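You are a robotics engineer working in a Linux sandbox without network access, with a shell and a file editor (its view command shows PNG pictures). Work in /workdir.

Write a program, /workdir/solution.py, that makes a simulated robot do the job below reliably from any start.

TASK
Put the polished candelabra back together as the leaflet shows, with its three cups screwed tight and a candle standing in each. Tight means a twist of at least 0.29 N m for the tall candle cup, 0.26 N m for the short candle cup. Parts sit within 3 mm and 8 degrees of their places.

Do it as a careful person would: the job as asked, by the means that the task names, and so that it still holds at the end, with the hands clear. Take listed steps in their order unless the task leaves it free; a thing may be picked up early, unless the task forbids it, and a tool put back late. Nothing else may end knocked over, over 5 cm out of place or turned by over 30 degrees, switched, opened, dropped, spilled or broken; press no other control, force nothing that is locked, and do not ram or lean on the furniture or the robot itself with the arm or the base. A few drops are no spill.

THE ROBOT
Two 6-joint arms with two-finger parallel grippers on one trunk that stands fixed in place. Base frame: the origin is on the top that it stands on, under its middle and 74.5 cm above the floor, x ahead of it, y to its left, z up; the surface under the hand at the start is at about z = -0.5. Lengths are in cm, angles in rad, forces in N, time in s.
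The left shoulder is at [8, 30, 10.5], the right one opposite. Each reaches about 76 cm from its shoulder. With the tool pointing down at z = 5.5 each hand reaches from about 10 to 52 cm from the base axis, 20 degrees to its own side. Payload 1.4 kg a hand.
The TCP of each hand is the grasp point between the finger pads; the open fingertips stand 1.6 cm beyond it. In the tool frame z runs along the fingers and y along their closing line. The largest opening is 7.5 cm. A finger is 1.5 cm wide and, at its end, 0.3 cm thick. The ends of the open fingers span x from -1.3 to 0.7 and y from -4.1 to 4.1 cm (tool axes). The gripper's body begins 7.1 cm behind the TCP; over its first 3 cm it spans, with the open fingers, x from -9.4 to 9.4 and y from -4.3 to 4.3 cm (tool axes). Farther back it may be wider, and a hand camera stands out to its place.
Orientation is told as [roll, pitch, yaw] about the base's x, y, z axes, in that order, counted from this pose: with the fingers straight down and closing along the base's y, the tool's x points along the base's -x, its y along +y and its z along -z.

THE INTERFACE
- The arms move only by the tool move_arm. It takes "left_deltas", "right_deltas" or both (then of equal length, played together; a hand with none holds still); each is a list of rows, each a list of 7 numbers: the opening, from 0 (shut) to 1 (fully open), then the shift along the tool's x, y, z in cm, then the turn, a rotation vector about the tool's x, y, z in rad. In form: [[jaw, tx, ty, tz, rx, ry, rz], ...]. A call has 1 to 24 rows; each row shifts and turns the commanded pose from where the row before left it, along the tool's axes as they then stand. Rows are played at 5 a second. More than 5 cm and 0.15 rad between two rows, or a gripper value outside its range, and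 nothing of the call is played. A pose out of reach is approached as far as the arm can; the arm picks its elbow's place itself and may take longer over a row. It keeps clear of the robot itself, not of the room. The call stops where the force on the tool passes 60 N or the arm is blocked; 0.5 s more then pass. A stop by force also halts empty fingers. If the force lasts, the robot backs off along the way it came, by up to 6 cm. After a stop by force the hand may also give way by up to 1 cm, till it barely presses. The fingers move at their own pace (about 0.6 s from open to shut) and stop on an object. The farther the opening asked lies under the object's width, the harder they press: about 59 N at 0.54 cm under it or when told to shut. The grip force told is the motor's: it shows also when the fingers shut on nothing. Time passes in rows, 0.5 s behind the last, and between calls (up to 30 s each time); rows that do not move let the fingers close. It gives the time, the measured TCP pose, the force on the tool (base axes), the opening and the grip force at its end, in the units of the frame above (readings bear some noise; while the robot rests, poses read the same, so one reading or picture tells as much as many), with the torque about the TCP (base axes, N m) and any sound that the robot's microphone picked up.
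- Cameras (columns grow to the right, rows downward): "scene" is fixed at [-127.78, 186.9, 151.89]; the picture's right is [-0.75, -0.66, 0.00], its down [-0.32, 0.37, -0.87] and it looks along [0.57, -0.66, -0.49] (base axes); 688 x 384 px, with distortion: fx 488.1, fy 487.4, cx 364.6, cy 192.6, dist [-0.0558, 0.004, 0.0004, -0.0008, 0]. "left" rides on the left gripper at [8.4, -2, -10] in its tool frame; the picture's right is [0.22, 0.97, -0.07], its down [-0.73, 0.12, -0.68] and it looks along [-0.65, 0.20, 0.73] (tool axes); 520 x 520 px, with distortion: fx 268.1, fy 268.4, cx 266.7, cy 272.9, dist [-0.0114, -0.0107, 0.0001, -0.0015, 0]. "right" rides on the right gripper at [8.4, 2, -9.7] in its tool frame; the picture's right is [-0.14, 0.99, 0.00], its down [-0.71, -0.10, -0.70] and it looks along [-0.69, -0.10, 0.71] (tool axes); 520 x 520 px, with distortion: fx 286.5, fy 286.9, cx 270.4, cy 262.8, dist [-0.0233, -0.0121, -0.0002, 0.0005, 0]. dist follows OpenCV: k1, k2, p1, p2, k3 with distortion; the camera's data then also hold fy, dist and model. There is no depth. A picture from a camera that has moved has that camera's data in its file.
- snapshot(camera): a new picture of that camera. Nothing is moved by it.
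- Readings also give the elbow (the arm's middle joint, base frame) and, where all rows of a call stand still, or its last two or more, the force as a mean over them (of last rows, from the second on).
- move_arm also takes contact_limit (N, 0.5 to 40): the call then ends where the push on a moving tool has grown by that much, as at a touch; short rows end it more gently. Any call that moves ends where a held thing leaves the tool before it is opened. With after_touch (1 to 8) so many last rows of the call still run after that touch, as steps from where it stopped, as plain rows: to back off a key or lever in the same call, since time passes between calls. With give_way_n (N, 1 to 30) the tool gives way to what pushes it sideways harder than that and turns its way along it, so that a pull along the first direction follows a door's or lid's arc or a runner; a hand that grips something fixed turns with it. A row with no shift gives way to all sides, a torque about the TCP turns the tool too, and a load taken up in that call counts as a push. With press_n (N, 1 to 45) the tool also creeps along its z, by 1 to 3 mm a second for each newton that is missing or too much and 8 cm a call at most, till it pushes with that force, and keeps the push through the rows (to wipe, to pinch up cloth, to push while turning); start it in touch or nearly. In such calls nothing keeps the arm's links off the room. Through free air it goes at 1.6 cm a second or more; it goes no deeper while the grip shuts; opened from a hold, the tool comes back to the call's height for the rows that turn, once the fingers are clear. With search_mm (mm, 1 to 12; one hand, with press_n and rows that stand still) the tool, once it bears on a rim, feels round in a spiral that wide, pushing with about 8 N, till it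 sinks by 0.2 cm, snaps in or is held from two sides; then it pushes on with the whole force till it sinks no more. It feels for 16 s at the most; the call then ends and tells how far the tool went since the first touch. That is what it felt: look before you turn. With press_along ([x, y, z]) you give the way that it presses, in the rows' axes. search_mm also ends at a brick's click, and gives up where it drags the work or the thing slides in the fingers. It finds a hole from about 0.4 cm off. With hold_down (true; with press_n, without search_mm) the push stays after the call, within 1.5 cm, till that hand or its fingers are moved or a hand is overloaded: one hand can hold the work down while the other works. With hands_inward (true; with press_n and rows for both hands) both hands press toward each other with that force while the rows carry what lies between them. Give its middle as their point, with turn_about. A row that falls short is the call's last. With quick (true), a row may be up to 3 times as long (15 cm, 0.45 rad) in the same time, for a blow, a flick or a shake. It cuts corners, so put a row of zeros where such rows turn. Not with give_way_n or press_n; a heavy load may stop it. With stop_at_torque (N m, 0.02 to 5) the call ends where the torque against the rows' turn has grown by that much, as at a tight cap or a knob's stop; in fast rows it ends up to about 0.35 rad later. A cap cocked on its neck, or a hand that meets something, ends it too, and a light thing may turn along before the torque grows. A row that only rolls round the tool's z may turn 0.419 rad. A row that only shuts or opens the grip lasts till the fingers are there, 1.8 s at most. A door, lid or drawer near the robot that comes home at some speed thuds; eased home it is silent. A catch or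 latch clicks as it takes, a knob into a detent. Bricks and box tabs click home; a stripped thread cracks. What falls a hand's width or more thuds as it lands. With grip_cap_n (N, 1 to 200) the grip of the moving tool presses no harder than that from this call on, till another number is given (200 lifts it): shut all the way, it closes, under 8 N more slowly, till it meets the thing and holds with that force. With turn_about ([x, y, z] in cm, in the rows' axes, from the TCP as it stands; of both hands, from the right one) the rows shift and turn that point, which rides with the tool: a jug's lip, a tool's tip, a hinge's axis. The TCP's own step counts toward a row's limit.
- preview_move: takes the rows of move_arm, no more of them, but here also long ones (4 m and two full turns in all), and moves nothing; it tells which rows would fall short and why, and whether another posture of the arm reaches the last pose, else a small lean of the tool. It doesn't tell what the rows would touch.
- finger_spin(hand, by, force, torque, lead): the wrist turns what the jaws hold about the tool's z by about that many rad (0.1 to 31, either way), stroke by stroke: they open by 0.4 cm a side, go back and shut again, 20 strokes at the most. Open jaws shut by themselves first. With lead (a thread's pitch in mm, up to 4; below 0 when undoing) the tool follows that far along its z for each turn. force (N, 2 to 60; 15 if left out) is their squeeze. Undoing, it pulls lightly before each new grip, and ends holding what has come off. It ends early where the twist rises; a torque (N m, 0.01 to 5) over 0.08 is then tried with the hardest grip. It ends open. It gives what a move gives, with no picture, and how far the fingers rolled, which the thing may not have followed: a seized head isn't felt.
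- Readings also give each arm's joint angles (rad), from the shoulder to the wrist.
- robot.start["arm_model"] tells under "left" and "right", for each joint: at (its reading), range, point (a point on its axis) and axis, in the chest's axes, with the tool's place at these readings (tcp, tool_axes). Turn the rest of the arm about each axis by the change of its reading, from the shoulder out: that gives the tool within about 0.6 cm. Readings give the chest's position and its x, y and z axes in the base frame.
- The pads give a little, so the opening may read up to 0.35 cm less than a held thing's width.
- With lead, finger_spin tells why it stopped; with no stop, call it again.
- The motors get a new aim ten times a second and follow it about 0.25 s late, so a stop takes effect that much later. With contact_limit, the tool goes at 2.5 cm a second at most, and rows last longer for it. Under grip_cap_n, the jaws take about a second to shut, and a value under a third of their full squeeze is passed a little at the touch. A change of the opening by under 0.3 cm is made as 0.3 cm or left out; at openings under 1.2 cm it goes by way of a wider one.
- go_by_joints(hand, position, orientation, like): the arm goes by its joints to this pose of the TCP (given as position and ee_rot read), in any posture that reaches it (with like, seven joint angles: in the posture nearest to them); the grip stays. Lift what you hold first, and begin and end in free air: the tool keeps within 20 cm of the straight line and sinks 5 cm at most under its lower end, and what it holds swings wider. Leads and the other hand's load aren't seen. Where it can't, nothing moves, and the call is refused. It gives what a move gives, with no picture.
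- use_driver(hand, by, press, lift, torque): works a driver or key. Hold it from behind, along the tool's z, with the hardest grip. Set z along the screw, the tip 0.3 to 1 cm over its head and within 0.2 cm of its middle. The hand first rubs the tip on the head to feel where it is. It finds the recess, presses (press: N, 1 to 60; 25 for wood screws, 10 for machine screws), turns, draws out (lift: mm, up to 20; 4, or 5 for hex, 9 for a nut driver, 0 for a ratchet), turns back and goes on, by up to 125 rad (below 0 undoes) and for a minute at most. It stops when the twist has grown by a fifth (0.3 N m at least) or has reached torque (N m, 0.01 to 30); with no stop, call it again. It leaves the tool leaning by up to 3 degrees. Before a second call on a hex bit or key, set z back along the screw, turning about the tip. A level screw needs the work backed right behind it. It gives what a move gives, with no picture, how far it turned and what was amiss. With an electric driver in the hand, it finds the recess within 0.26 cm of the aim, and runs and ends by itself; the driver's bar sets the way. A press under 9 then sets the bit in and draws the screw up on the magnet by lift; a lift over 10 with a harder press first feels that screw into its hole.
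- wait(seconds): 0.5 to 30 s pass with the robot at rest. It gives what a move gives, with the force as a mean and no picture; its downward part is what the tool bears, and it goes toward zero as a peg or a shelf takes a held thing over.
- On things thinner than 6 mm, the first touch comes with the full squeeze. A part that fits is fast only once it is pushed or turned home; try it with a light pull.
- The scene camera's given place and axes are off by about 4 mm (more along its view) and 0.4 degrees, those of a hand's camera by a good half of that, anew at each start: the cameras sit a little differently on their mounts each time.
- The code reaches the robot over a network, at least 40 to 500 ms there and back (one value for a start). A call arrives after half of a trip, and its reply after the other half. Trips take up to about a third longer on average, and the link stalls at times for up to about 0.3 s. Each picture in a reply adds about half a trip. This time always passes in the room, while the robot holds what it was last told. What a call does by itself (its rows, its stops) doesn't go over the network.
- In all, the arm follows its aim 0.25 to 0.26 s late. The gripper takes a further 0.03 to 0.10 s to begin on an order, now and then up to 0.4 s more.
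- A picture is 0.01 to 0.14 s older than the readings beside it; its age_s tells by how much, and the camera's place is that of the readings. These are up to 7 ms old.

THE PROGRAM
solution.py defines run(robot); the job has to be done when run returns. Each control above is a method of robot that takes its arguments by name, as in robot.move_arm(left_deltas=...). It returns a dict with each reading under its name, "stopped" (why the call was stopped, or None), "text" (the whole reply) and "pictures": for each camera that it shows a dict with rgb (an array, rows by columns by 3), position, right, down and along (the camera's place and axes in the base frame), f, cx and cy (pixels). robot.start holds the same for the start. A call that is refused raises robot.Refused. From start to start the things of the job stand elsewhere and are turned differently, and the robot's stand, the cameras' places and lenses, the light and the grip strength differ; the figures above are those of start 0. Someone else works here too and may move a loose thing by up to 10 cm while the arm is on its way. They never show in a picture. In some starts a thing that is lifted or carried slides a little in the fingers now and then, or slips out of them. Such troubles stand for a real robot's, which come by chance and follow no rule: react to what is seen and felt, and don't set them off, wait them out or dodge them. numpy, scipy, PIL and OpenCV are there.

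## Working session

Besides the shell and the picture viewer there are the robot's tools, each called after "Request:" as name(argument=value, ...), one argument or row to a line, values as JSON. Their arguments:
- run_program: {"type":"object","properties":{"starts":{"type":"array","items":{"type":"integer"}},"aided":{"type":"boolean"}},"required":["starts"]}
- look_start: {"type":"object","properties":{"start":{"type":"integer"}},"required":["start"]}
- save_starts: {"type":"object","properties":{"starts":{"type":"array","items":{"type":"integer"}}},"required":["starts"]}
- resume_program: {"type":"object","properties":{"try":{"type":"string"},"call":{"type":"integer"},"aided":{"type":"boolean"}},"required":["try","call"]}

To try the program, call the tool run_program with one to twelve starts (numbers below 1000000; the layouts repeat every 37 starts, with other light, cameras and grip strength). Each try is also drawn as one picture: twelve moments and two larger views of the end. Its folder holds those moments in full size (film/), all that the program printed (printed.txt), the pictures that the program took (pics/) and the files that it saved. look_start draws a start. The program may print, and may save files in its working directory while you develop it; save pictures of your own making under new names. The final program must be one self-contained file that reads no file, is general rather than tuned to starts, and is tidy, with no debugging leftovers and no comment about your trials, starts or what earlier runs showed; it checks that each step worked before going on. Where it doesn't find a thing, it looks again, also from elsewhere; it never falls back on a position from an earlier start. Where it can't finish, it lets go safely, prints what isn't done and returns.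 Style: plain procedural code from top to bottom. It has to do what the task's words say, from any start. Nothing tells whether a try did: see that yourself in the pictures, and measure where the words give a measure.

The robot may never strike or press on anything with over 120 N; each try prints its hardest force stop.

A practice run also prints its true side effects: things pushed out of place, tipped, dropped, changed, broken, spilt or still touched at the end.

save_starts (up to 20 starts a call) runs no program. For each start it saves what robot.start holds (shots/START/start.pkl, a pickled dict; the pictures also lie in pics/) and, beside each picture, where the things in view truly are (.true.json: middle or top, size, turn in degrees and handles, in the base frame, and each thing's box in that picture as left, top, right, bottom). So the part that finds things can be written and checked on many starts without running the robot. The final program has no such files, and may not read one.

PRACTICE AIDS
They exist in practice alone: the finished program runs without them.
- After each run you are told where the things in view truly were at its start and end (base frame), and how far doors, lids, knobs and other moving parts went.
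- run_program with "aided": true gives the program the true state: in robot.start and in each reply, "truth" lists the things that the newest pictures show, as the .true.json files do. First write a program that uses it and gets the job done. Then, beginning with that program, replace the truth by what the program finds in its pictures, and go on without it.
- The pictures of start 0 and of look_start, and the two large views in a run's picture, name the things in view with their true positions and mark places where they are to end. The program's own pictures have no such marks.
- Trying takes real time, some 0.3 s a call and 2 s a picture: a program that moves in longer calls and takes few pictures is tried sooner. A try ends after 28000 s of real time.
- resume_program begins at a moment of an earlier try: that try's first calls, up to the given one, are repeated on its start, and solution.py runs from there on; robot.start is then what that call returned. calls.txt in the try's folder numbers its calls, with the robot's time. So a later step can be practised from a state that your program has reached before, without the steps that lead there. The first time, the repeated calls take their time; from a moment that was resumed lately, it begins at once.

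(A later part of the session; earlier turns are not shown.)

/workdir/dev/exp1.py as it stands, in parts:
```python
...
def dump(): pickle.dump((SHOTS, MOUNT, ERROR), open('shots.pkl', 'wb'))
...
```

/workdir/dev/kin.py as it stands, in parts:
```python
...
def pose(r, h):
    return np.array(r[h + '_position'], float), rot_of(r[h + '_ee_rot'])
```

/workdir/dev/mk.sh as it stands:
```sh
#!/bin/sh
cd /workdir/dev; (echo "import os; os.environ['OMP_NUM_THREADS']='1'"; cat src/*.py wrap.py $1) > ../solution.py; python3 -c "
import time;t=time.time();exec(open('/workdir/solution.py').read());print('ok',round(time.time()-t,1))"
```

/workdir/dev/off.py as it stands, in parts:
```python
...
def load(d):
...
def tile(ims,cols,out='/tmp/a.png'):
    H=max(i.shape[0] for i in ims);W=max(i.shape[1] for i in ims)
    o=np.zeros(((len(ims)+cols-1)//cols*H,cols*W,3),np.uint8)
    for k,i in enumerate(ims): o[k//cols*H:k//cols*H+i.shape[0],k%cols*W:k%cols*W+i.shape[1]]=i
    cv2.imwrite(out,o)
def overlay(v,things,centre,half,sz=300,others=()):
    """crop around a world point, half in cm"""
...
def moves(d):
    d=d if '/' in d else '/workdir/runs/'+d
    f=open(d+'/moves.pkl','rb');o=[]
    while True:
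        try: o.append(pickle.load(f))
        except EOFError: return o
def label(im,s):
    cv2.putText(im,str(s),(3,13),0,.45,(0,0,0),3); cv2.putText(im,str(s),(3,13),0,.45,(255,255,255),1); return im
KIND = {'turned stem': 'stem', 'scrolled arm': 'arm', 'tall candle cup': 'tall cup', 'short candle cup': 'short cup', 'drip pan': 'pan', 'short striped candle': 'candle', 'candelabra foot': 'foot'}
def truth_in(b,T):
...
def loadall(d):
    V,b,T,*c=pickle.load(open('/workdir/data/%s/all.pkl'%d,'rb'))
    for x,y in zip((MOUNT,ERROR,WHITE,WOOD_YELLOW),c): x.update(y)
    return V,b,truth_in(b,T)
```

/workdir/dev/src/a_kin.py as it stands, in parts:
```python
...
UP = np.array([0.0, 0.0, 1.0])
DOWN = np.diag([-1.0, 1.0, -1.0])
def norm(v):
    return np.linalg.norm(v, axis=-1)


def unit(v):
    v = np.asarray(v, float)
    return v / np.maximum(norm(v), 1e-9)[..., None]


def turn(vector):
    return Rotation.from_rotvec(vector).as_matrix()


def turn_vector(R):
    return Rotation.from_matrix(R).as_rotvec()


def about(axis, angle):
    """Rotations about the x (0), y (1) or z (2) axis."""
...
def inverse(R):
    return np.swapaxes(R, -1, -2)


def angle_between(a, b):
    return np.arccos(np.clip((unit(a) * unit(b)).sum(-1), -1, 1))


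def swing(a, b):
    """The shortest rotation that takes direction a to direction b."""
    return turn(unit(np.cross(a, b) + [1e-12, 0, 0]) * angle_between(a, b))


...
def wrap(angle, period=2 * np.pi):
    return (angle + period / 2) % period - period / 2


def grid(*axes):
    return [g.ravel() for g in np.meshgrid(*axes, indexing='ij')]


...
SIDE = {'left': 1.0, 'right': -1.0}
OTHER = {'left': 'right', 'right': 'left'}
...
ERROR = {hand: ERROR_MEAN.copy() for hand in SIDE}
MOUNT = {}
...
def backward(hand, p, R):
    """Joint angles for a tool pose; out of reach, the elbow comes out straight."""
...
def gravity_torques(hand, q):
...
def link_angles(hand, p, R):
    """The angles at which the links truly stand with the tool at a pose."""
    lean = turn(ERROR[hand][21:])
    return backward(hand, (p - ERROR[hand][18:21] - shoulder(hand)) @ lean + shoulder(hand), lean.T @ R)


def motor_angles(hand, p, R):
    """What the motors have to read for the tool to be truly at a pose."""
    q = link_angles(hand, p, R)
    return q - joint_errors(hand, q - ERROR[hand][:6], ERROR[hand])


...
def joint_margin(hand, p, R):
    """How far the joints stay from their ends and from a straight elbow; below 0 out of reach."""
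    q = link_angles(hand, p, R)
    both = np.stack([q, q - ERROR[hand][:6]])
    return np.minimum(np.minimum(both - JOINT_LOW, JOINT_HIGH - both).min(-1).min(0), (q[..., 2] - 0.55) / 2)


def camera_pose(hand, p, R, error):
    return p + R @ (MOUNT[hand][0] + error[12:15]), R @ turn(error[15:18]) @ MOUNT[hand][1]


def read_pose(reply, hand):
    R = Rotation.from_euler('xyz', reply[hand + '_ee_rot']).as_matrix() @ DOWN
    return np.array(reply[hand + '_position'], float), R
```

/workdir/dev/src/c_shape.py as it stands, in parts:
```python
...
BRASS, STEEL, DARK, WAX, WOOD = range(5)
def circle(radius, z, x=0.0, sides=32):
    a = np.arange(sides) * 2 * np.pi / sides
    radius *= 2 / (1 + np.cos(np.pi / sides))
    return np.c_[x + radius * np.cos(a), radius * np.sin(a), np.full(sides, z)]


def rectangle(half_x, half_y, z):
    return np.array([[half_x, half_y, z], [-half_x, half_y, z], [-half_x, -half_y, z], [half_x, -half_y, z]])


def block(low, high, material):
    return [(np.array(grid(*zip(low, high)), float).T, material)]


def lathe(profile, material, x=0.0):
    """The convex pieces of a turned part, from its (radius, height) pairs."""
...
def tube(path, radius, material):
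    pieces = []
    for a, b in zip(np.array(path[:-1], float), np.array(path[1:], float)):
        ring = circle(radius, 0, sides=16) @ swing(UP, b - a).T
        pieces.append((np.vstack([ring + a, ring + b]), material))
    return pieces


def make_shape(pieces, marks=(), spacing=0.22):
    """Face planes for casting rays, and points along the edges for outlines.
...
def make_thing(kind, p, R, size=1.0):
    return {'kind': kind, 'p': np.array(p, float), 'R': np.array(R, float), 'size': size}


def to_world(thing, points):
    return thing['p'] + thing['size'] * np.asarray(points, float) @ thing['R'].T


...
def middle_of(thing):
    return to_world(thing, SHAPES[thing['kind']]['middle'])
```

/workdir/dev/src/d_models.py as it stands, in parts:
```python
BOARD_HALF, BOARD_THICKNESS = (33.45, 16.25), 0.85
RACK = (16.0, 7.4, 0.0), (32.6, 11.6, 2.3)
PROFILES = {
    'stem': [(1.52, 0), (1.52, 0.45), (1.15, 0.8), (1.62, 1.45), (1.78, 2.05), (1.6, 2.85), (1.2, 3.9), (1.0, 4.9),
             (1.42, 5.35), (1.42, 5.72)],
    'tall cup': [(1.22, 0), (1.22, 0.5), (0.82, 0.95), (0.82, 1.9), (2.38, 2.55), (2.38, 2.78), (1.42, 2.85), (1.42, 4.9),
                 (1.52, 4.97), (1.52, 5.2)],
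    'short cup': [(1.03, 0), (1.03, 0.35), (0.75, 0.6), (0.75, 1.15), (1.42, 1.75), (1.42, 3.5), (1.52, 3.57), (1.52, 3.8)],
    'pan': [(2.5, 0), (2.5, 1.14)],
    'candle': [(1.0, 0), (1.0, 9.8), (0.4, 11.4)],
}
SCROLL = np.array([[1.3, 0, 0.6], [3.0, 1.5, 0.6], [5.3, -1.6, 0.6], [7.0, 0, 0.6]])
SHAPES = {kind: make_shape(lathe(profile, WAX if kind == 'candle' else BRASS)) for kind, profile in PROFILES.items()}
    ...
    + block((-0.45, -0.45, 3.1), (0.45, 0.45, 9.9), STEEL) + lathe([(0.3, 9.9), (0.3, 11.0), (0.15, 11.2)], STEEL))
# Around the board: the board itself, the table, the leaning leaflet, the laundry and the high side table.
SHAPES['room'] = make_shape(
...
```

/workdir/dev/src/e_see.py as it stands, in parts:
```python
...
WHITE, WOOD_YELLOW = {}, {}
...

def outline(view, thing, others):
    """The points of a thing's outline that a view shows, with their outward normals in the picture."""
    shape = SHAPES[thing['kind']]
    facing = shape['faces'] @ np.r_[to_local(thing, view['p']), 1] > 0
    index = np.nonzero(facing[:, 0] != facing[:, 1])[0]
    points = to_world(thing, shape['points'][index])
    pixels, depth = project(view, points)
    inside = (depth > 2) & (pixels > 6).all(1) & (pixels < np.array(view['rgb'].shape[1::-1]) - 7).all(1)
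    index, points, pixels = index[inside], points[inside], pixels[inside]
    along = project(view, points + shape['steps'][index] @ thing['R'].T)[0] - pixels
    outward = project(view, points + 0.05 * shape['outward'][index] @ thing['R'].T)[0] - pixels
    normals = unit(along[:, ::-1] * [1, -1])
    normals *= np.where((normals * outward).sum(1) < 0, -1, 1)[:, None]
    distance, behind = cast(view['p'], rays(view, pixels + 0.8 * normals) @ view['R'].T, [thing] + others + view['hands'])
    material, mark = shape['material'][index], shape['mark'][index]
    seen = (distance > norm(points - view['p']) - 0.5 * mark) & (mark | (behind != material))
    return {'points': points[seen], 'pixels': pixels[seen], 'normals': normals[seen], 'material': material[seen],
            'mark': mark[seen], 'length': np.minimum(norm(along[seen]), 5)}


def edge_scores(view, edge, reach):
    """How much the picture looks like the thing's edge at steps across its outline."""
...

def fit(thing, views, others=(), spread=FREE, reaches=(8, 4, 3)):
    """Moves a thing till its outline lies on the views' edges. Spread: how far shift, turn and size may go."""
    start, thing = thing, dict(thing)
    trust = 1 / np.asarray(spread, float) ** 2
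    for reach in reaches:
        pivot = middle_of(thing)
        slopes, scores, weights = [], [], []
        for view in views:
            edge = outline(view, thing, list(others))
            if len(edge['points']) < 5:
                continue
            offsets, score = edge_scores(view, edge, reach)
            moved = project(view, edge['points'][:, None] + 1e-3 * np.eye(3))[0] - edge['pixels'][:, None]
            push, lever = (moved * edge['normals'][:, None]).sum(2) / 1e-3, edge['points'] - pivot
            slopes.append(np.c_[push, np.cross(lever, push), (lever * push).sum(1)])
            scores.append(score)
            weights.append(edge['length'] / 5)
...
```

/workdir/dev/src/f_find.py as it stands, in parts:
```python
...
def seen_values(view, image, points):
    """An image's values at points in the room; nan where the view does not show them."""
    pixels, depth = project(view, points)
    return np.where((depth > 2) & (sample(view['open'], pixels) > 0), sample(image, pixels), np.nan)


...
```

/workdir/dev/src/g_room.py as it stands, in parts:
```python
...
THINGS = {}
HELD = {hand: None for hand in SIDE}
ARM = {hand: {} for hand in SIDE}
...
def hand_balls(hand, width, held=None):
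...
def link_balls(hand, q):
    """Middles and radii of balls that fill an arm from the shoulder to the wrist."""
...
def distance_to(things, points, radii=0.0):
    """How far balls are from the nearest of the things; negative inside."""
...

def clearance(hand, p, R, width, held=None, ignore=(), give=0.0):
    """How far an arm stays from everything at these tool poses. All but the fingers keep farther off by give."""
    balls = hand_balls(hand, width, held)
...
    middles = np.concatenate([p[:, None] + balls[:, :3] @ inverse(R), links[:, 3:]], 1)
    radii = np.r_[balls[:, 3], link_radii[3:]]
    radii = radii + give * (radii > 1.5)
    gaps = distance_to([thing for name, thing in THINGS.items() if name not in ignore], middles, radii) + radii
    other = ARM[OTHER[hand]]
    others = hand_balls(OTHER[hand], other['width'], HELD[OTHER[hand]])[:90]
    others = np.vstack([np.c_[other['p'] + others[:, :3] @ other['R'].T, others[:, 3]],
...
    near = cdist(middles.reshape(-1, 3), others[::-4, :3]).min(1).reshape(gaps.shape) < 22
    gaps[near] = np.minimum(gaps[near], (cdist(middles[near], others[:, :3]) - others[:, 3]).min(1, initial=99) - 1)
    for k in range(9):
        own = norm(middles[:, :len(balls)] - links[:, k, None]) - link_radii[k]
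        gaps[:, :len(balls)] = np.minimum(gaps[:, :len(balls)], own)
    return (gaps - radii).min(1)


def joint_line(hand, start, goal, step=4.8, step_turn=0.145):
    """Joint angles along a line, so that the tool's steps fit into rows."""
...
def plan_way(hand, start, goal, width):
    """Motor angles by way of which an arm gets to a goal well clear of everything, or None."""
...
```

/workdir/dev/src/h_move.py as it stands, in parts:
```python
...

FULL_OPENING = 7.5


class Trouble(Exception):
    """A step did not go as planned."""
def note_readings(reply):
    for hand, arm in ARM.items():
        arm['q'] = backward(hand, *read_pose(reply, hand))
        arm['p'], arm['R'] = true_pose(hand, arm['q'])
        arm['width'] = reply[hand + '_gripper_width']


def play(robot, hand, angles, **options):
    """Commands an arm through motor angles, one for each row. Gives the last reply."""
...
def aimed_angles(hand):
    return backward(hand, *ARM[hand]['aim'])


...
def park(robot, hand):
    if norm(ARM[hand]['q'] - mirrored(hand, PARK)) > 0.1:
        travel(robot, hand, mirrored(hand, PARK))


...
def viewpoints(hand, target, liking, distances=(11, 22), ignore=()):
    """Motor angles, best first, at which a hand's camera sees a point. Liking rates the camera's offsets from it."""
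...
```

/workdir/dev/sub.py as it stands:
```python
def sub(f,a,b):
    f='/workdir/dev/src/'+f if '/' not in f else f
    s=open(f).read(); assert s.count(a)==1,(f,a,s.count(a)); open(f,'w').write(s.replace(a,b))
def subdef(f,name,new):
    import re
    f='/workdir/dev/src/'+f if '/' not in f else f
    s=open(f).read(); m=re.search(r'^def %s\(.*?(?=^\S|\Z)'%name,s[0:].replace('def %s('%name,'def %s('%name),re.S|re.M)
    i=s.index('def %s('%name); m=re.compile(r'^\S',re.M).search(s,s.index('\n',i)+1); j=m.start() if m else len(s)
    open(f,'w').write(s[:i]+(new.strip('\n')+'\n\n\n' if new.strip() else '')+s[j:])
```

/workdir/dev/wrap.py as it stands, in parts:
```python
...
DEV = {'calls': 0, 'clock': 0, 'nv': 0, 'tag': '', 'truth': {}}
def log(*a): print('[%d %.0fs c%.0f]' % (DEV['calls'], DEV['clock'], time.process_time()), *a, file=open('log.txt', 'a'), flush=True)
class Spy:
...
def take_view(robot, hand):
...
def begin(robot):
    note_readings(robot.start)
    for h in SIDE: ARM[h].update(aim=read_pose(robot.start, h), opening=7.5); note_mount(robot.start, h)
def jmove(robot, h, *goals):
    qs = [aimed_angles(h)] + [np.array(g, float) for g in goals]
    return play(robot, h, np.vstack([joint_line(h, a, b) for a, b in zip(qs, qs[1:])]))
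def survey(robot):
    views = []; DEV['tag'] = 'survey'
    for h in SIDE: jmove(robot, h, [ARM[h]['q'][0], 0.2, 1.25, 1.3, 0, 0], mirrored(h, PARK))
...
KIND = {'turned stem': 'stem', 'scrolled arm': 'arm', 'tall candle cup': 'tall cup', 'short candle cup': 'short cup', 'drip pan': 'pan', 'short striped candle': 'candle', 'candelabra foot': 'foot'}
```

View /tmp/a.png

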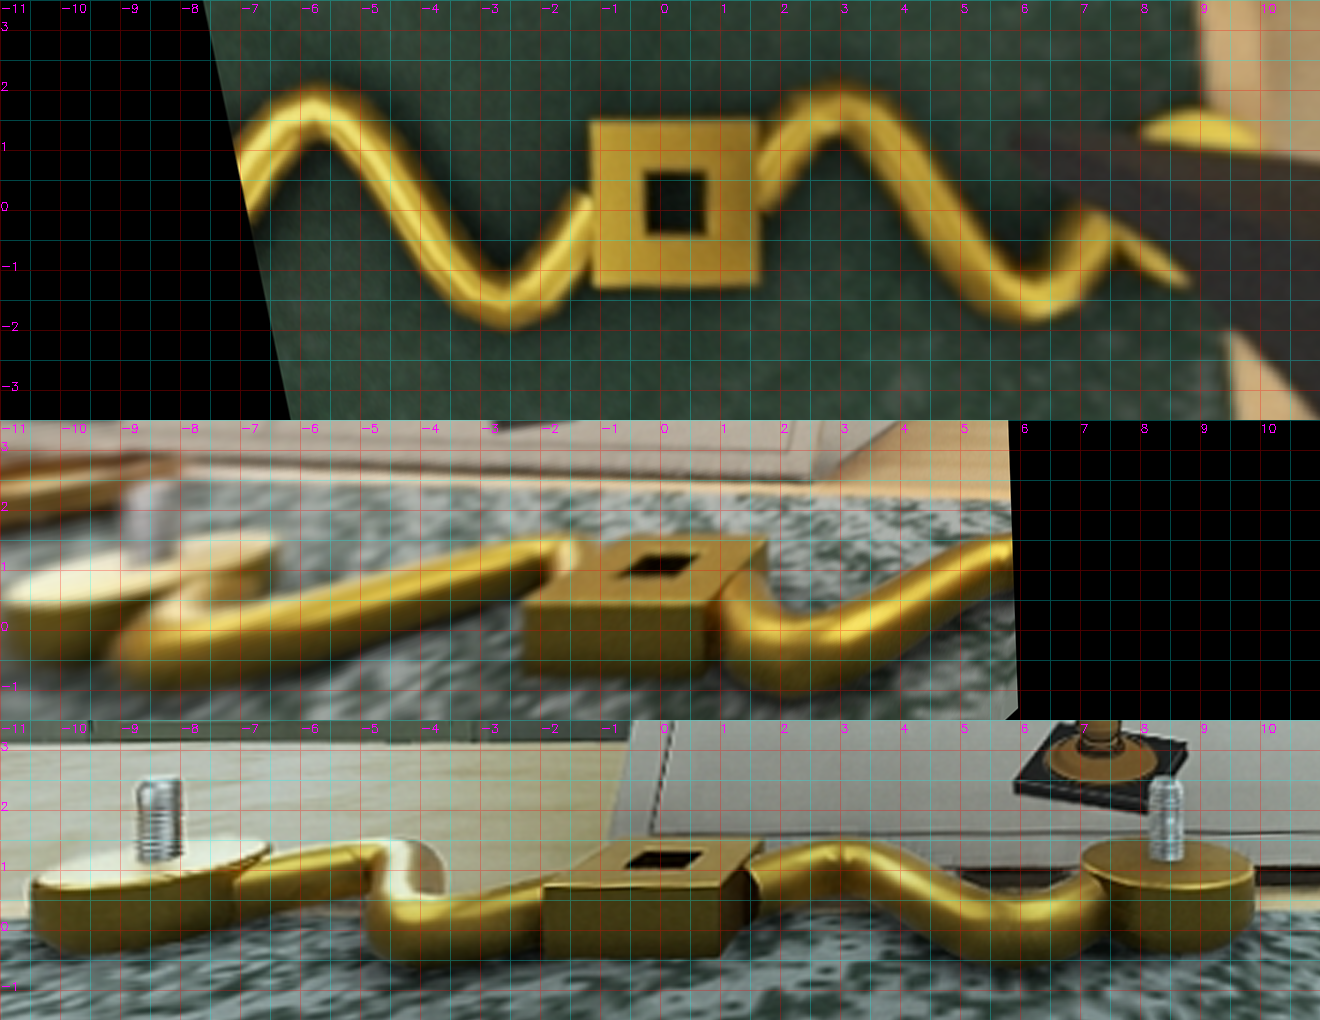

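```bash
cd /workdir/dev; python3 - <<'E'
exec(open('/workdir/dev/sub.py').read())
s=open('src/d_models.py').read()
i=s.index("SCROLL = ");j=s.index("# Around the board")
s=s[:i]+'''BORES = {'stem': 0.72, 'tall cup': 1.12, 'short cup': 1.12, 'pan': 2.22}
SHAPES = {kind: make_shape(lathe(PROFILES[kind], BRASS), [(circle(bore, PROFILES[kind][-1][1]), BRASS)])
          for kind, bore in BORES.items()}
SHAPES['candle'] = make_shape(lathe(PROFILES['candle'], WAX))
SHAPES['board'] = make_shape(block(*RACK, WOOD), [(rectangle(32.25, 15.05, 0), WOOD)], spacing=1.0)

COLLAR_TOP, SQUARE_TOP, ROD_TOP = 3.15, 9.8, 11.2
SHAPES['foot'] = make_shape(
    block((-5.35, -5.35, 0), (5.35, 5.35, 1.4), DARK)
    + lathe([(4.45, 1.4), (4.45, 1.72), (3.3, 2.5), (1.8, 2.8), (1.8, COLLAR_TOP)], BRASS)
    + block((-0.47, -0.47, COLLAR_TOP), (0.47, 0.47, SQUARE_TOP), STEEL) + lathe([(0.37, SQUARE_TOP), (0.37, ROD_TOP)], STEEL))

HUB_HALF, HUB_TOP, STUD_X, STUD_TOP = 1.35, 1.12, 8.45, 2.55
SCROLL = np.array([[x, 1.6 * np.sin(2 * np.pi * (x - 1.15) / 6.4), 0.55] for x in (1.3, 2, 2.5, 3, 3.5, 5.2, 5.7, 6.2, 6.7, 7.4)])
SHAPES['arm'] = make_shape(
    block((-HUB_HALF, -HUB_HALF, 0), (HUB_HALF, HUB_HALF, HUB_TOP), BRASS)
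    + [piece for s in (1, -1) for piece in tube(SCROLL * [s, s, 1], 0.41, BRASS)
       + lathe([(1.36, 0), (1.36, HUB_TOP)], BRASS, s * STUD_X) + lathe([(0.29, HUB_TOP), (0.29, STUD_TOP)], STEEL, s * STUD_X)],
    [(rectangle(0.525, 0.525, HUB_TOP), BRASS)])

'''+s[j:]
open('src/d_models.py','w').write(s)
E
cat > /tmp/t.py <<'E'
exec(open('/workdir/dev/off.py').read())
ims=[]
for d in 'c0','c4','c8':
    V,b,T=loadall(d)
    for tag in dict.fromkeys(v['tag'] for v in V[16:]):
        kind=tag.rstrip('0123456789'); W=[v for v in V if v['tag']==tag]; c=W[0]['things'][tag]['p']
        t=min([t for t in T if t['kind']==kind],key=lambda t:norm(t['c']-c))
        if d=='c0' and kind=='tall cup': W=W[:2]
        if t['tilt']>30: Rs=[about(2,t['a']+k*np.pi/6)@about(1,np.radians(t['tilt'])) for k in range(12)]
        else: Rs=[about(2,t['a'])]
        best=None
        for R in Rs:
            th=make_thing(kind,t['c']-R@SHAPES[kind]['middle']*b['size'],R,b['size'])
            f=fit(th,W,[b],[1,1,1,.3,.3,.3,.05],(14,10,6,4,3,2))
            sc=np.mean(np.concatenate([edge_scores(v,e,6)[1][:,11:14].max(1) for v in W for e in [outline(v,f,[])] if len(e['points'])]))
            if best is None or sc>best[0]: best=sc,f
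        sc,f=best
        print(d,kind,round(sc,2),'size',round(f['size']/b['size'],3),'dc',middle_of(f)-t['c'],'z0',round(f['p'][2]-b['p'][2],2),'tilt',round(np.degrees(angle_between(f['R'][:,2],UP)),1),t['tilt'])
        if d=='c0':
            for v in W:
                if v['n'] in (16,18,20,21,28,30,33,36,37,42,48,49,25,24,17): ims.append(label(overlay(v,[f,b],middle_of(f)+UP*{33:4,37:-3,36:-3}.get(v['n'],0),{'arm':10,'foot':6.5,'candle':6.5,'short cup':2.6}.get(kind,3.2) if v['n']!=33 else 2,300),v['n']))
tile(ims,5)
E
python3 /tmp/t.py
```

```text
c0 short cup 0.52 size 1.001 dc [-0.13  0.06 -0.03] z0 0.36 tilt 86.8 87
c0 tall cup 0.62 size 0.987 dc [-0.12  0.02  0.07] z0 0.04 tilt 0.2 0
c0 candle 0.56 size 1.013 dc [ 0.02  0.03 -0.01] z0 -0.11 tilt 0.1 0
c0 stem 0.44 size 1.013 dc [ 0.07  0.06 -0.03] z0 -0.09 tilt 0.6 0
c0 foot 0.48 size 0.989 dc [-0.02 -0.   -0.06] z0 -0.03 tilt 0.2 0
c0 arm 0.38 size 0.991 dc [ 0.02 -0.07  0.24] z0 0.09 tilt 1.0 0
c0 short cup 0.6 size 1.011 dc [ 0.1   0.07 -0.05] z0 0.37 tilt 87.6 87
c0 pan 0.44 size 1.005 dc [0.05 0.02 0.06] z0 -0.0 tilt 2.5 0
c4 short cup 0.54 size 0.992 dc [ 0.05  0.05 -0.03] z0 0.98 tilt 77.8 78
c4 candle 0.56 size 1.016 dc [ 0.03 -0.01 -0.16] z0 -0.14 tilt 0.6 0
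c4 tall cup 0.44 size 0.989 dc [ 0.02  0.01 -0.05] z0 0.02 tilt 0.2 0
c4 foot 0.52 size 0.989 dc [-0.02  0.02 -0.15] z0 -0.08 tilt 0.0 0
c4 stem 0.49 size 1.0 dc [ 0.05 -0.04 -0.04] z0 1.04 tilt 95.7 96
c4 pan 0.44 size 1.002 dc [ 0.02 -0.04 -0.09] z0 -0.05 tilt 1.3 0
c4 arm 0.43 size 0.997 dc [-0.01  0.03  0.07] z0 0.02 tilt 0.7 0
c4 short cup 0.67 size 1.008 dc [ 0.06  0.06 -0.04] z0 0.96 tilt 77.9 78
c8 candle 0.56 size 1.014 dc [ 0.11  0.07 -0.12] z0 -0.14 tilt 0.4 0
c8 short cup 0.52 size 1.015 dc [ 0.03  0.01 -0.08] z0 0.94 tilt 78.7 78
c8 foot 0.46 size 0.995 dc [ 0.01 -0.01 -0.21] z0 -0.12 tilt 0.1 0
c8 tall cup 0.55 size 0.998 dc [-0.08 -0.06 -0.16] z0 -0.97 tilt 0.4 0
c8 stem 0.41 size 1.006 dc [-0.   -0.01 -0.05] z0 -0.05 tilt 0.8 0
c8 pan 0.2 size 0.991 dc [0.08 0.27 0.21] z0 0.24 tilt 0.2 0
c8 arm 0.4 size 0.997 dc [-0.07  0.08  0.12] z0 0.04 tilt 1.5 0
c8 short cup 0.57 size 1.006 dc [-0.12 -0.1  -0.06] z0 0.1 tilt 70.6 70
```

View /tmp/a.png

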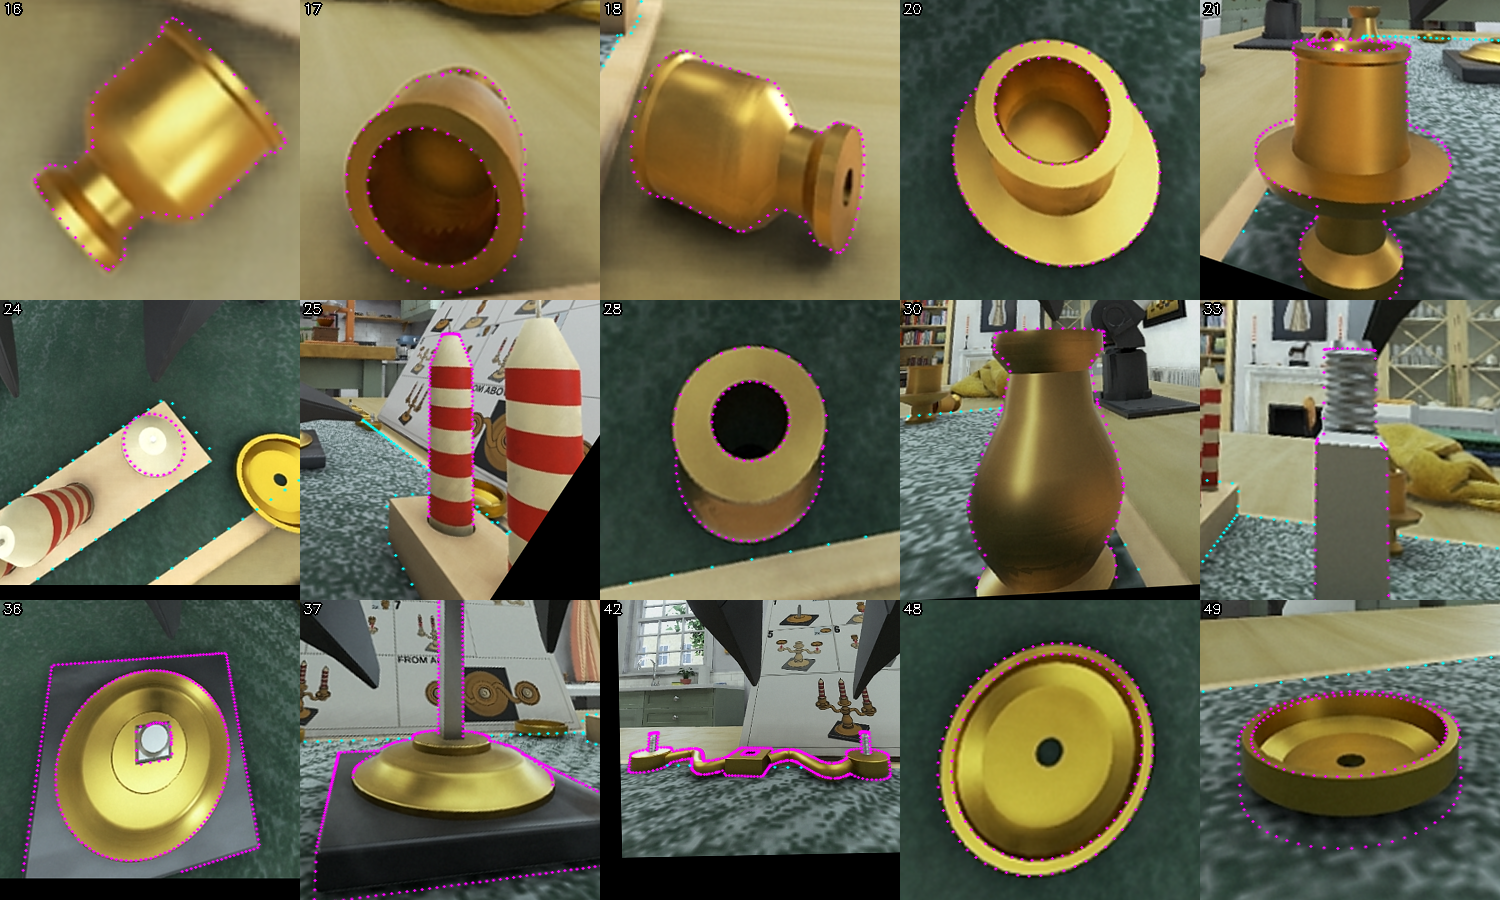

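```bash
cd /workdir/dev; python3 - <<'E'
exec(open('/workdir/dev/sub.py').read())
sub('d_models.py',"[(2.5, 0), (2.5, 1.14)]","[(1.6, 0), (2.5, 0.55), (2.5, 1.14)]")
sub('d_models.py',"3.15, 9.8, 11.2","3.12, 9.72, 11.2")
sub('d_models.py',"block((-5.35, -5.35, 0), (5.35, 5.35, 1.4), DARK)","block((-5.3, -5.3, 0), (5.3, 5.3, 1.38), DARK)")
sub('d_models.py',"(4.45, 1.4), (4.45, 1.72), (3.3, 2.5), (1.8, 2.8)","(4.4, 1.38), (4.4, 1.7), (3.27, 2.47), (1.8, 2.77)")
sub('d_models.py',"RACK = (16.0, 7.4, 0.0), (32.6, 11.6, 2.3)","RACK = (16.1, 7.5, 0.0), (32.5, 11.4, 2.3)")
sub('d_models.py',"(2.38, 2.55), (2.38, 2.78)","(2.36, 2.52), (2.36, 2.76)")
sub('d_models.py',"(1.0, 9.8), (0.4, 11.4)","(1.0, 9.85), (0.4, 11.48)")
E
cat > /tmp/t.py <<'E'
exec(open('/workdir/dev/off.py').read())
for d in 'c0','c4','c8':
    M=moves('/workdir/data/'+d)
    for h in SIDE:
        E=[];S=[];G=[];last=None;drift=[]
        for n,name,kw,aim,r in M:
            c=backward(h,*aim[h]); q=backward(h,*read_pose(r,h))
            if h+'_deltas' in kw:
                if last is not None: E.append(q-c);S.append(c-last);G.append(gravity_torques(h,q))
                last=c; lq=q
        E,S,G=map(np.array,(E,S,G)); o=[]
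        for j in range(6):
            k=abs(S[:,j])>.05; A=np.c_[np.sign(S[k,j]),G[k,j],np.ones(k.sum())]; x=np.linalg.lstsq(A,E[k,j],rcond=None)[0]
            o.append('%5.1f %4.1f %4.1f ~%3.1f'%(*(x*1e3),(E[k,j]-A@x).std()*1e3))
        print(d,h[0],len(E),' | '.join(o))
E
python3 /tmp/t.py
```

```text
c0 l 61  -0.3  0.0 -1.3 ~3.0 |  -2.1  0.2 -3.1 ~3.0 |  -2.1 -0.9  7.7 ~3.9 |  -7.0  0.8 -0.3 ~5.2 |  -4.9  2.9 -2.4 ~3.3 |  -4.0 -0.3 -1.9 ~4.2
c0 r 43  -0.6  0.0 -1.5 ~3.1 |  -1.8  0.1 -1.5 ~3.0 |  -0.6 -0.2  2.9 ~2.7 |  -2.6 -0.8 -0.5 ~4.8 |  -6.1  1.1 -0.2 ~3.6 |  -5.0 -8.6 -0.7 ~3.4
c4 l 65   0.6  0.0  0.4 ~8.7 |  -3.4  0.5 -4.7 ~5.6 |  -0.3  1.3 -6.1 ~6.2 |  -4.5 -1.2  0.3 ~6.6 |  -4.4  5.2 -1.0 ~6.7 |  -7.0 22.6 -0.6 ~6.6
c4 r 38   2.0  0.0 -2.3 ~9.9 |  -2.5 -0.3 -1.7 ~6.4 |  -1.5  2.8 -15.5 ~6.4 |  -7.0 -0.3  2.0 ~7.9 |  -4.1  5.2 -0.4 ~7.1 |  -6.4 -15.5  0.9 ~9.4
c8 l 45  -1.1  0.0  1.7 ~2.7 |  -2.5  0.2 -2.0 ~3.5 |  -2.4 -0.4  3.8 ~3.4 |  -4.7  1.2 -0.8 ~3.3 |  -4.5  3.8  0.3 ~2.8 |  -6.5  8.1  0.9 ~3.9
c8 r 55  -0.8  0.0 -1.0 ~2.5 |  -2.7  0.2 -3.7 ~3.4 |  -1.5 -2.3 14.5 ~4.2 |  -5.7  3.3  1.2 ~8.2 |  -6.8  1.9  0.3 ~2.9 |  -7.6 -8.8  0.6 ~3.7
```

```bash
cd /workdir/dev; python3 - <<'E'
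exec(open('/workdir/dev/sub.py').read())
subdef('h_move.py','travel','''
def sweep(robot, hand, goal):
    """Moves the joints straight to motor angles, and eases in so that the arm does not swing."""
    start = aimed_angles(hand)
    q = np.vstack([start, joint_line(hand, start, goal)])
    if play(robot, hand, np.vstack([q[1:-1], q[-1] + np.outer([0.45, 0.12, 0, 0], q[-2] - q[-1])]))['stopped']:
        raise Trouble('the %s arm was stopped on its way' % hand)


def travel(robot, hand, goal, opening=None):
    """Takes an arm through free air to motor angles."""
    arm = ARM[hand]
    way = plan_way(hand, arm['q'], goal, max(arm['width'], opening or 0))
    if way is None:
        raise Trouble('no free way for the %s arm' % hand)
    arm['opening'] = opening or arm['opening']
    for q in way:
        sweep(robot, hand, q)


def follow(robot, hand, p, R, **options):
    """Leads the tool through true poses, one for each row, with each motor ahead by what its friction holds back."""
    q = motor_angles(hand, np.array(p), np.array(R))
    ahead = STICKING * np.tanh(np.diff(np.vstack([ARM[hand]['q'], q]), axis=0) / 0.0006)
    return play(robot, hand, q + ahead + ARM[hand]['sag'], **options)


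def glide(robot, hand, p, R, step=1.0, **options):
    """Moves the tool straight to a true pose."""
    arm = ARM[hand]
    rotation = turn_vector(R @ arm['R'].T)
    share = np.linspace(0, 1, int(max(norm(p - arm['p']) / step, norm(rotation) / 0.08)) + 2)[1:, None]
    return follow(robot, hand, arm['p'] + share * (p - arm['p']), turn(share * rotation) @ arm['R'], **options)


def reach(robot, hand, p, R, step=1.0, tolerance=0.04):
    """Glides to a pose in free air, and goes on till the readings are there."""
    arm = ARM[hand]
    for attempt in range(5):
        if glide(robot, hand, p, R, step)['stopped']:
            raise Trouble('the %s hand met something' % hand)
        if norm(arm['p'] - p) < tolerance:
            break
        if attempt > 0:
            arm['sag'] = np.clip(arm['sag'] + 0.8 * (motor_angles(hand, p, R) - arm['q']), -0.02, 0.02)


def set_jaws(robot, hand, opening, **options):
    ARM[hand]['opening'] = opening
    return play(robot, hand, [aimed_angles(hand)], **options)
''')
sub('h_move.py',"FULL_OPENING = 7.5\n","FULL_OPENING = 7.5\nSTICKING = np.array([0.0025, 0.0025, 0.0025, 0.005, 0.005, 0.005])\n")
sub('e_see.py',"def outline(view, thing, others):","def outline(view, thing, others, around=None):")
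sub('e_see.py',"    index, points, pixels = index[inside]","    if around is not None:\n        inside &= norm(points - around) < 4\n    index, points, pixels = index[inside]")
sub('e_see.py',"reaches=(8, 4, 3)):","reaches=(8, 4, 3), around=None):")
sub('e_see.py',"outline(view, thing, list(others))","outline(view, thing, list(others), around)")
sub('/workdir/dev/wrap.py',"opening=7.5)","opening=7.5, sag=np.zeros(6))")
subdef('/workdir/dev/wrap.py','jmove','''
def jmove(robot, h, *goals):
    for g in goals: sweep(robot, h, np.array(g, float))
    return DEV['r']
''')
open('src/h_move.py','a').write('''def look_at(robot, hand, target, liking, distances=(11, 22), ignore=()):
    """Brings a hand's camera to a good place to see a point. Tells whether it got there."""
    for _, goal in zip(range(4), viewpoints(hand, target, liking, distances, ignore)):
        if plan_way(hand, ARM[hand]['q'], goal, FULL_OPENING) is not None:
            travel(robot, hand, goal, FULL_OPENING)
            return True
    return False


''')
E
cat > src/i_grip.py <<'E'
# ---------------------------------------------------------------- gripping

# For each kind: the height on its axis where it is held, the point of the pads that comes there, and its width there.
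GRIPS = {'stem': (2.2, [-0.1, 0, 0.4], 3.5), 'arm': (0.95, [0.15, 0, 1.0], 2.7), 'tall cup': (4.4, [0, 0, 0.6], 3.0),
         'pan': (0.95, [0.15, 0, 1.0], 5.0), 'short cup': (2.9, [0, 0, 0.6], 3.0), 'candle': (7.5, [-0.2, 0, 0.2], 2.0)}
AROUND = np.radians(np.arange(0, 360, 10))


def grip_poses(thing, around, tilt):
    """Tool poses that hold a thing, turned around its axis and tilted about the closing line, camera downward."""
    height, bite, _ = GRIPS[thing['kind']]
    R = thing['R'] @ about(2, around) @ about(1, -np.asarray(tilt)) @ DOWN
    return to_world(thing, [0, 0, height]) - R @ bite, R


def held_thing(hand, tool=None):
    p, R = tool or (ARM[hand]['p'], ARM[hand]['R'])
    return dict(HELD[hand], p=p + R @ HELD[hand]['p'], R=R @ HELD[hand]['R'])


def note_held(hand, thing, tool):
    HELD[hand] = dict(thing, p=(thing['p'] - tool[0]) @ tool[1], R=tool[1].T @ thing['R'])


def rate_poses(hand, p, R, width, lift, ignore):
    """How well an arm can come straight down to tool poses; -inf where it cannot."""
    margin = np.minimum(joint_margin(hand, p, R), joint_margin(hand, p + lift * UP, R))
    rating = np.full(len(p), -np.inf)
    good = np.nonzero(margin > 0.03)[0]
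    gap = np.full(len(good), 1.2)
    for height in np.linspace(0, lift, 3):
        if len(good):
            gap = np.minimum(gap, clearance(hand, p[good] + height * UP, R[good], width, ignore=ignore, give=0.5, low=True))
            good, gap = good[gap > 0.1], gap[gap > 0.1]
    rating[good] = np.log(gap) + np.log(np.minimum(margin[good], 0.2) / 0.2)
    return rating


def grip_turns(thing):
    """The turns around a thing's axis at which the fingers can close on it level."""
    if thing['kind'] == 'arm':
        return np.array([0, np.pi])
    if thing['R'][2, 2] > 0.97:
        return AROUND
    return np.arctan2(thing['R'][2, 1], thing['R'][2, 0]) + np.array([0, np.pi])


def rate_grips(hand, thing, tilts, spare, lift, ignore=()):
    """For each tilt, the best turn around the thing's axis and its rating."""
    turns = grip_turns(thing)
    tilt, around = grid(tilts, turns)
    width = GRIPS[thing['kind']][2] * thing['size'] + spare
    rating = rate_poses(hand, *grip_poses(thing, around, tilt), width, lift, ignore).reshape(len(tilts), -1)
    return turns[rating.argmax(1)], rating.max(1)


E
python3 - <<'E'
exec(open('/workdir/dev/sub.py').read())
subdef('g_room.py','clearance','''
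def clearance(hand, p, R, width, held=None, ignore=(), give=0.0, low=False):
    """How far an arm stays from everything at tool poses.

    All but the fingers count as thicker by give. With low, the fingertips may come right down to a surface.
    """
    balls = hand_balls(hand, width, held)
    links, link_radii = link_balls(hand, link_angles(hand, p, R))
    middles = np.concatenate([p[:, None] + balls[:, :3] @ inverse(R), links[:, 3:]], 1)
    radii = np.r_[balls[:, 3], link_radii[3:]]
    radii = np.broadcast_to(radii + give * (radii > 1.5), middles.shape[:2])
    gaps = distance_to([THINGS['room']], middles, radii)
    if low:
        gaps = np.where(radii < 0.4, 8 * gaps + 0.8, gaps)
    gaps = np.minimum(gaps, distance_to([THINGS[name] for name in THINGS.keys() - {'room', *ignore}], middles, radii))
    other = ARM[OTHER[hand]]
    others = hand_balls(OTHER[hand], other['width'], HELD[OTHER[hand]])
    others = np.vstack([np.c_[other['p'] + others[:, :3] @ other['R'].T, others[:, 3]],
                        np.c_[link_balls(OTHER[hand], link_angles(OTHER[hand], other['p'], other['R']))]])
    near = cdist(middles.reshape(-1, 3), others[::-4, :3]).min(1).reshape(gaps.shape) < 22
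    apart = (cdist(middles[near], others[:, :3]) - others[:, 3]).min(1, initial=99)
    gaps[near] = np.minimum(gaps[near], apart - radii[near] - 1)
    own = (norm(middles[:, 30:len(balls), None] - links[:, None, :9]) - link_radii[:9]).min(2) - balls[30:, 3]
    return np.minimum(gaps.min(1), own.min(1))
''')
E
cat >> wrap.py <<'E'
def truth_now(robot, hand=None):
    b = THINGS['board']; o, G = DEV['gauge']; out = {}
    for h in [hand] if hand else ['scene']:
        robot.snapshot(camera=h)
    for t in DEV['last truth']:
        if t['name'] in KIND: out.setdefault(KIND[t['name']], []).append((b['p'] + G @ (t['centre'] - o), t['yaw'], t['tilt']))
    return out
def find_by_truth(views):
    T = list(DEV['truth'].values()); b = THINGS['board']
    tb = [t for t in T if t['name'] == 'candelabra foot'][0]
    DEV['gauge'] = o, G = np.array(tb['centre'][:2] + [tb['foot_top_z'][0]]), b['R'] @ about(2, -np.radians(tb['yaw']))
    for t in T:
        if t['name'] in KIND:
            kind = KIND[t['name']]; c = b['p'] + G @ (t['centre'] - o); best = None
            W = sorted([v for v in views if np.isfinite(seen_values(v, v['open'], c[None]))[0]], key=lambda v: norm(v['p'] - c))[:4]
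            for k in range(8 if t['tilt'] > 30 else 1):
                R = G @ about(2, np.radians(t['yaw']) + k * np.pi / 4) @ about(1, np.radians(t['tilt']))
                f = fit(make_thing(kind, c - R @ SHAPES[kind]['middle'] * b['size'], R, b['size']), W, [b], reaches=(5, 3, 2))
                sc = np.mean(np.concatenate([edge_scores(v, e, 6)[1][:, 11:14].max(1) for v in W for e in [outline(v, f, [])] if len(e['points'])]))
                if best is None or sc > best[0]: best = sc, f
            name = kind if kind not in ('pan', 'short cup', 'candle') else '%s %d' % (kind, 1 + sum(x['kind'] == kind for x in THINGS.values()))
            THINGS[name] = best[1]; log(name, middle_of(best[1]) - c, round(best[0], 2))
STATE = ['THINGS', 'HELD', 'ARM', 'MOUNT', 'ERROR', 'WHITE', 'WOOD_YELLOW', 'DEV']
def save(tag):
    log('SAVE', tag); pickle.dump({k: globals()[k] for k in STATE}, open('state_%d.pkl' % DEV['calls'], 'wb'))
def restore(robot, d=None):
    """finds the saved state of the moment that is resumed"""
    import glob
    for f in sorted(glob.glob('/workdir/runs/*/state_*.pkl'), reverse=True):
        s = pickle.load(open(f, 'rb')); r = s['DEV']['r']
        if abs(r['clock'] - robot.start.get('clock', -99)) < 30 and all(norm(np.array(r[h + '_position']) - robot.start[h + '_position']) < 0.15 for h in SIDE) and abs(r['clock'] - robot.start['clock']) < 3:
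            for k in STATE: globals()[k].update(s[k])
            pickle.dump((MOUNT, ERROR, WHITE, WOOD_YELLOW), open('cal.pkl', 'wb')); note_readings(robot.start); log('restored', f, robot.start['clock']); return True
    raise RuntimeError('no state for %s' % robot.start['text'])
def rd(h, r=None):
    r = r or DEV['r']; a = ARM[h]
    return 'p %s lag %s F %s T %s w %.2f g %.0f %s' % (a['p'], read_pose(r, h)[0] - a['aim'][0], np.array(r[h + '_ft_force']), np.array(r[h + '_ft_torque']), a['width'], r[h + '_grasp_force'],
        ' '.join(l for l in r['text'].split('\n') if not l.startswith(('left_', 'right_', 'chest', 'clock')) and 'joints allow' not in l))
E
cat > exp3.py <<'E'
TILTS = np.arange(-0.6, 1.5, 0.1)
def others_than(*names): return [t for n, t in THINGS.items() if n not in names + ('room', 'stand')]
def pick(robot, name, goal, lift, prefer=0.5):
    thing = THINGS[name]; best = []
    for h in SIDE: park(robot, h)
    for h in SIDE:
        a0, r0 = rate_grips(h, thing, TILTS, 2.0, 4.0); a1, r1 = rate_grips(h, goal, TILTS, 1.2, lift, [name])
        r = r0 + r1 - abs(TILTS - prefer); k = r.argmax(); best.append((r[k], h, a0[k], a1[k], TILTS[k]))
    log(name, best); r, h, a0, a1, tilt = max(best)
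    if r < -99: raise Trouble('no grip')
    p, R = grip_poses(thing, a0, tilt); ARM[h]['sag'] = np.zeros(6)
    travel(robot, h, motor_angles(h, p + 4 * UP, R), GRIPS[thing['kind']][2] + 2)
    v = take_view(robot, h); new = fit(thing, [v], others_than(name), [.3, .3, .03, .01, .01, .05, 1e-4]); log('relook', new['p'] - thing['p'])
    p, R = grip_poses(new, a0, tilt)
    reach(robot, h, p, R, tolerance=0.08); log('at grip', ARM[h]['p'] - p, rd(h))
    set_jaws(robot, h, 0.0); log('shut', ARM[h]['p'] - p, rd(h))
    del THINGS[name]; note_held(h, new, (p, R))
    glide(robot, h, p + 4 * UP, R); log('lifted', rd(h))
    return h, a1, tilt
def tool_for(h, goal, Rn):
    """tool pose near rotation Rn that puts the held thing at the goal"""
    H = HELD[h]
    if H['kind'] == 'arm':
        R = min([goal['R'] @ about(2, a) @ H['R'].T for a in (0, np.pi)], key=lambda R: norm(turn_vector(R @ Rn.T)))
    else: R = swing(Rn @ H['R'][:, 2], goal['R'][:, 2]) @ Rn
    return goal['p'] - R @ H['p'], R
def align(robot, h, carrier, local, depth, a1, tilt):
    def goal(): return dict(HELD[h], p=to_world(THINGS[carrier], local), R=THINGS[carrier]['R'])
    Rn = grip_poses(goal(), a1, tilt)[1]; p, R = tool_for(h, goal(), Rn); top = goal()['p'] + depth * UP
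    travel(robot, h, motor_angles(h, p + (depth + 2) * UP, R))
    own = unit((camera_pose(h, p, R, ERROR[h])[0] - top) * [1, 1, 0])
    ok = look_at(robot, OTHER[h], top + 0.3 * UP, lambda o: -3 * abs(unit(o) @ own) - 3 * abs(unit(o)[:, 2] - 0.3) - 0.15 * norm(o), (10, 24), [carrier]); log('helper', ok)
    for gap in 1.0, 0.5, 0.5:
        reach(robot, h, p + (depth + gap) * UP, R); e = ARM[h]['p'] - p - (depth + gap) * UP
        V = [take_view(robot, h), take_view(robot, OTHER[h])]; was = held_thing(h, V[0]['tool']); c0 = THINGS[carrier]
        t = fit(was, V, others_than(), reaches=(10, 6, 3, 2) if gap > 0.6 else (4, 3, 2)); note_held(h, t, V[0]['tool'])
        THINGS[carrier] = fit(c0, V, others_than(carrier) + [t], [.2, .2, .2, 1e-4, 1e-4, 1e-4, 1e-4], (5, 3, 2), top)
        log('view', V[0]['n'], 'reach err', e, 'held moved', t['p'] - was['p'], np.degrees(turn_vector(t['R'] @ was['R'].T)), 'carrier moved', THINGS[carrier]['p'] - c0['p'])
        p, R = tool_for(h, goal(), Rn)
    reach(robot, h, p + (depth + 0.3) * UP, R)
    return p, R
def lower(robot, h, p, R, heights):
    for z in heights:
        glide(robot, h, p + z * UP, R, 0.15); log('down %.2f' % z, ARM[h]['p'] - p - z * UP, rd(h))
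        if ARM[h]['p'][2] - p[2] - z > 0.45: return False
    return True
def let_go(robot, h, name, lift):
    V = [take_view(robot, h), take_view(robot, OTHER[h])]
    t = held_thing(h); p, R = ARM[h]['p'], ARM[h]['R']; glide(robot, h, p, R)
    set_jaws(robot, h, ARM[h]['width'] + 1.4); HELD[h] = None; THINGS[name] = t; ARM[h]['sag'] = np.zeros(6)
    glide(robot, h, p + lift * UP, R); log('released', name, middle_of(t), truth_now(robot, OTHER[h]))
def run(robot):
    robot = Spy(robot); begin(robot); V = survey(robot); find_by_truth(V); save('survey')
    S = THINGS['board']['size']; THINGS['foot']['R'] = swing(THINGS['foot']['R'][:, 2], UP) @ THINGS['foot']['R']
    try:
        for name, z in ('stem', COLLAR_TOP), ('arm', COLLAR_TOP + 5.72), ('tall cup', COLLAR_TOP + 5.72 + HUB_TOP):
            depth = (ROD_TOP - z) * S; DEV['tag'] = name
            h, a1, tilt = pick(robot, name, dict(THINGS[name], p=to_world(THINGS['foot'], [0, 0, z]), R=THINGS['foot']['R']), depth + 2, 0.7 if 'cup' in name else 0.5)
            p, R = align(robot, h, 'foot', [0, 0, z], depth, a1, tilt); DEV['x'] = h, p, R, depth; save('aligned ' + name)
            if name == 'tall cup': lower(robot, h, p, R, depth - np.arange(0, 1.3, 0.2)); take_view(robot, h); take_view(robot, OTHER[h]); break
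            ok = lower(robot, h, p, R, [x for x in depth - np.array([0.3, 0.7, 1.2, 1.6, 2.0, 2.4, 3, 4, 5, 6, 7]) if x > 0] + [0, -0.3])
            if not ok and ARM[h]['p'][2] - p[2] > 0.4: take_view(robot, h); take_view(robot, OTHER[h]); break
            let_go(robot, h, name, 5)
    except Trouble as e: log('TROUBLE', e)
E
./mk.sh exp3.py
```

```text
ok 0.4
```

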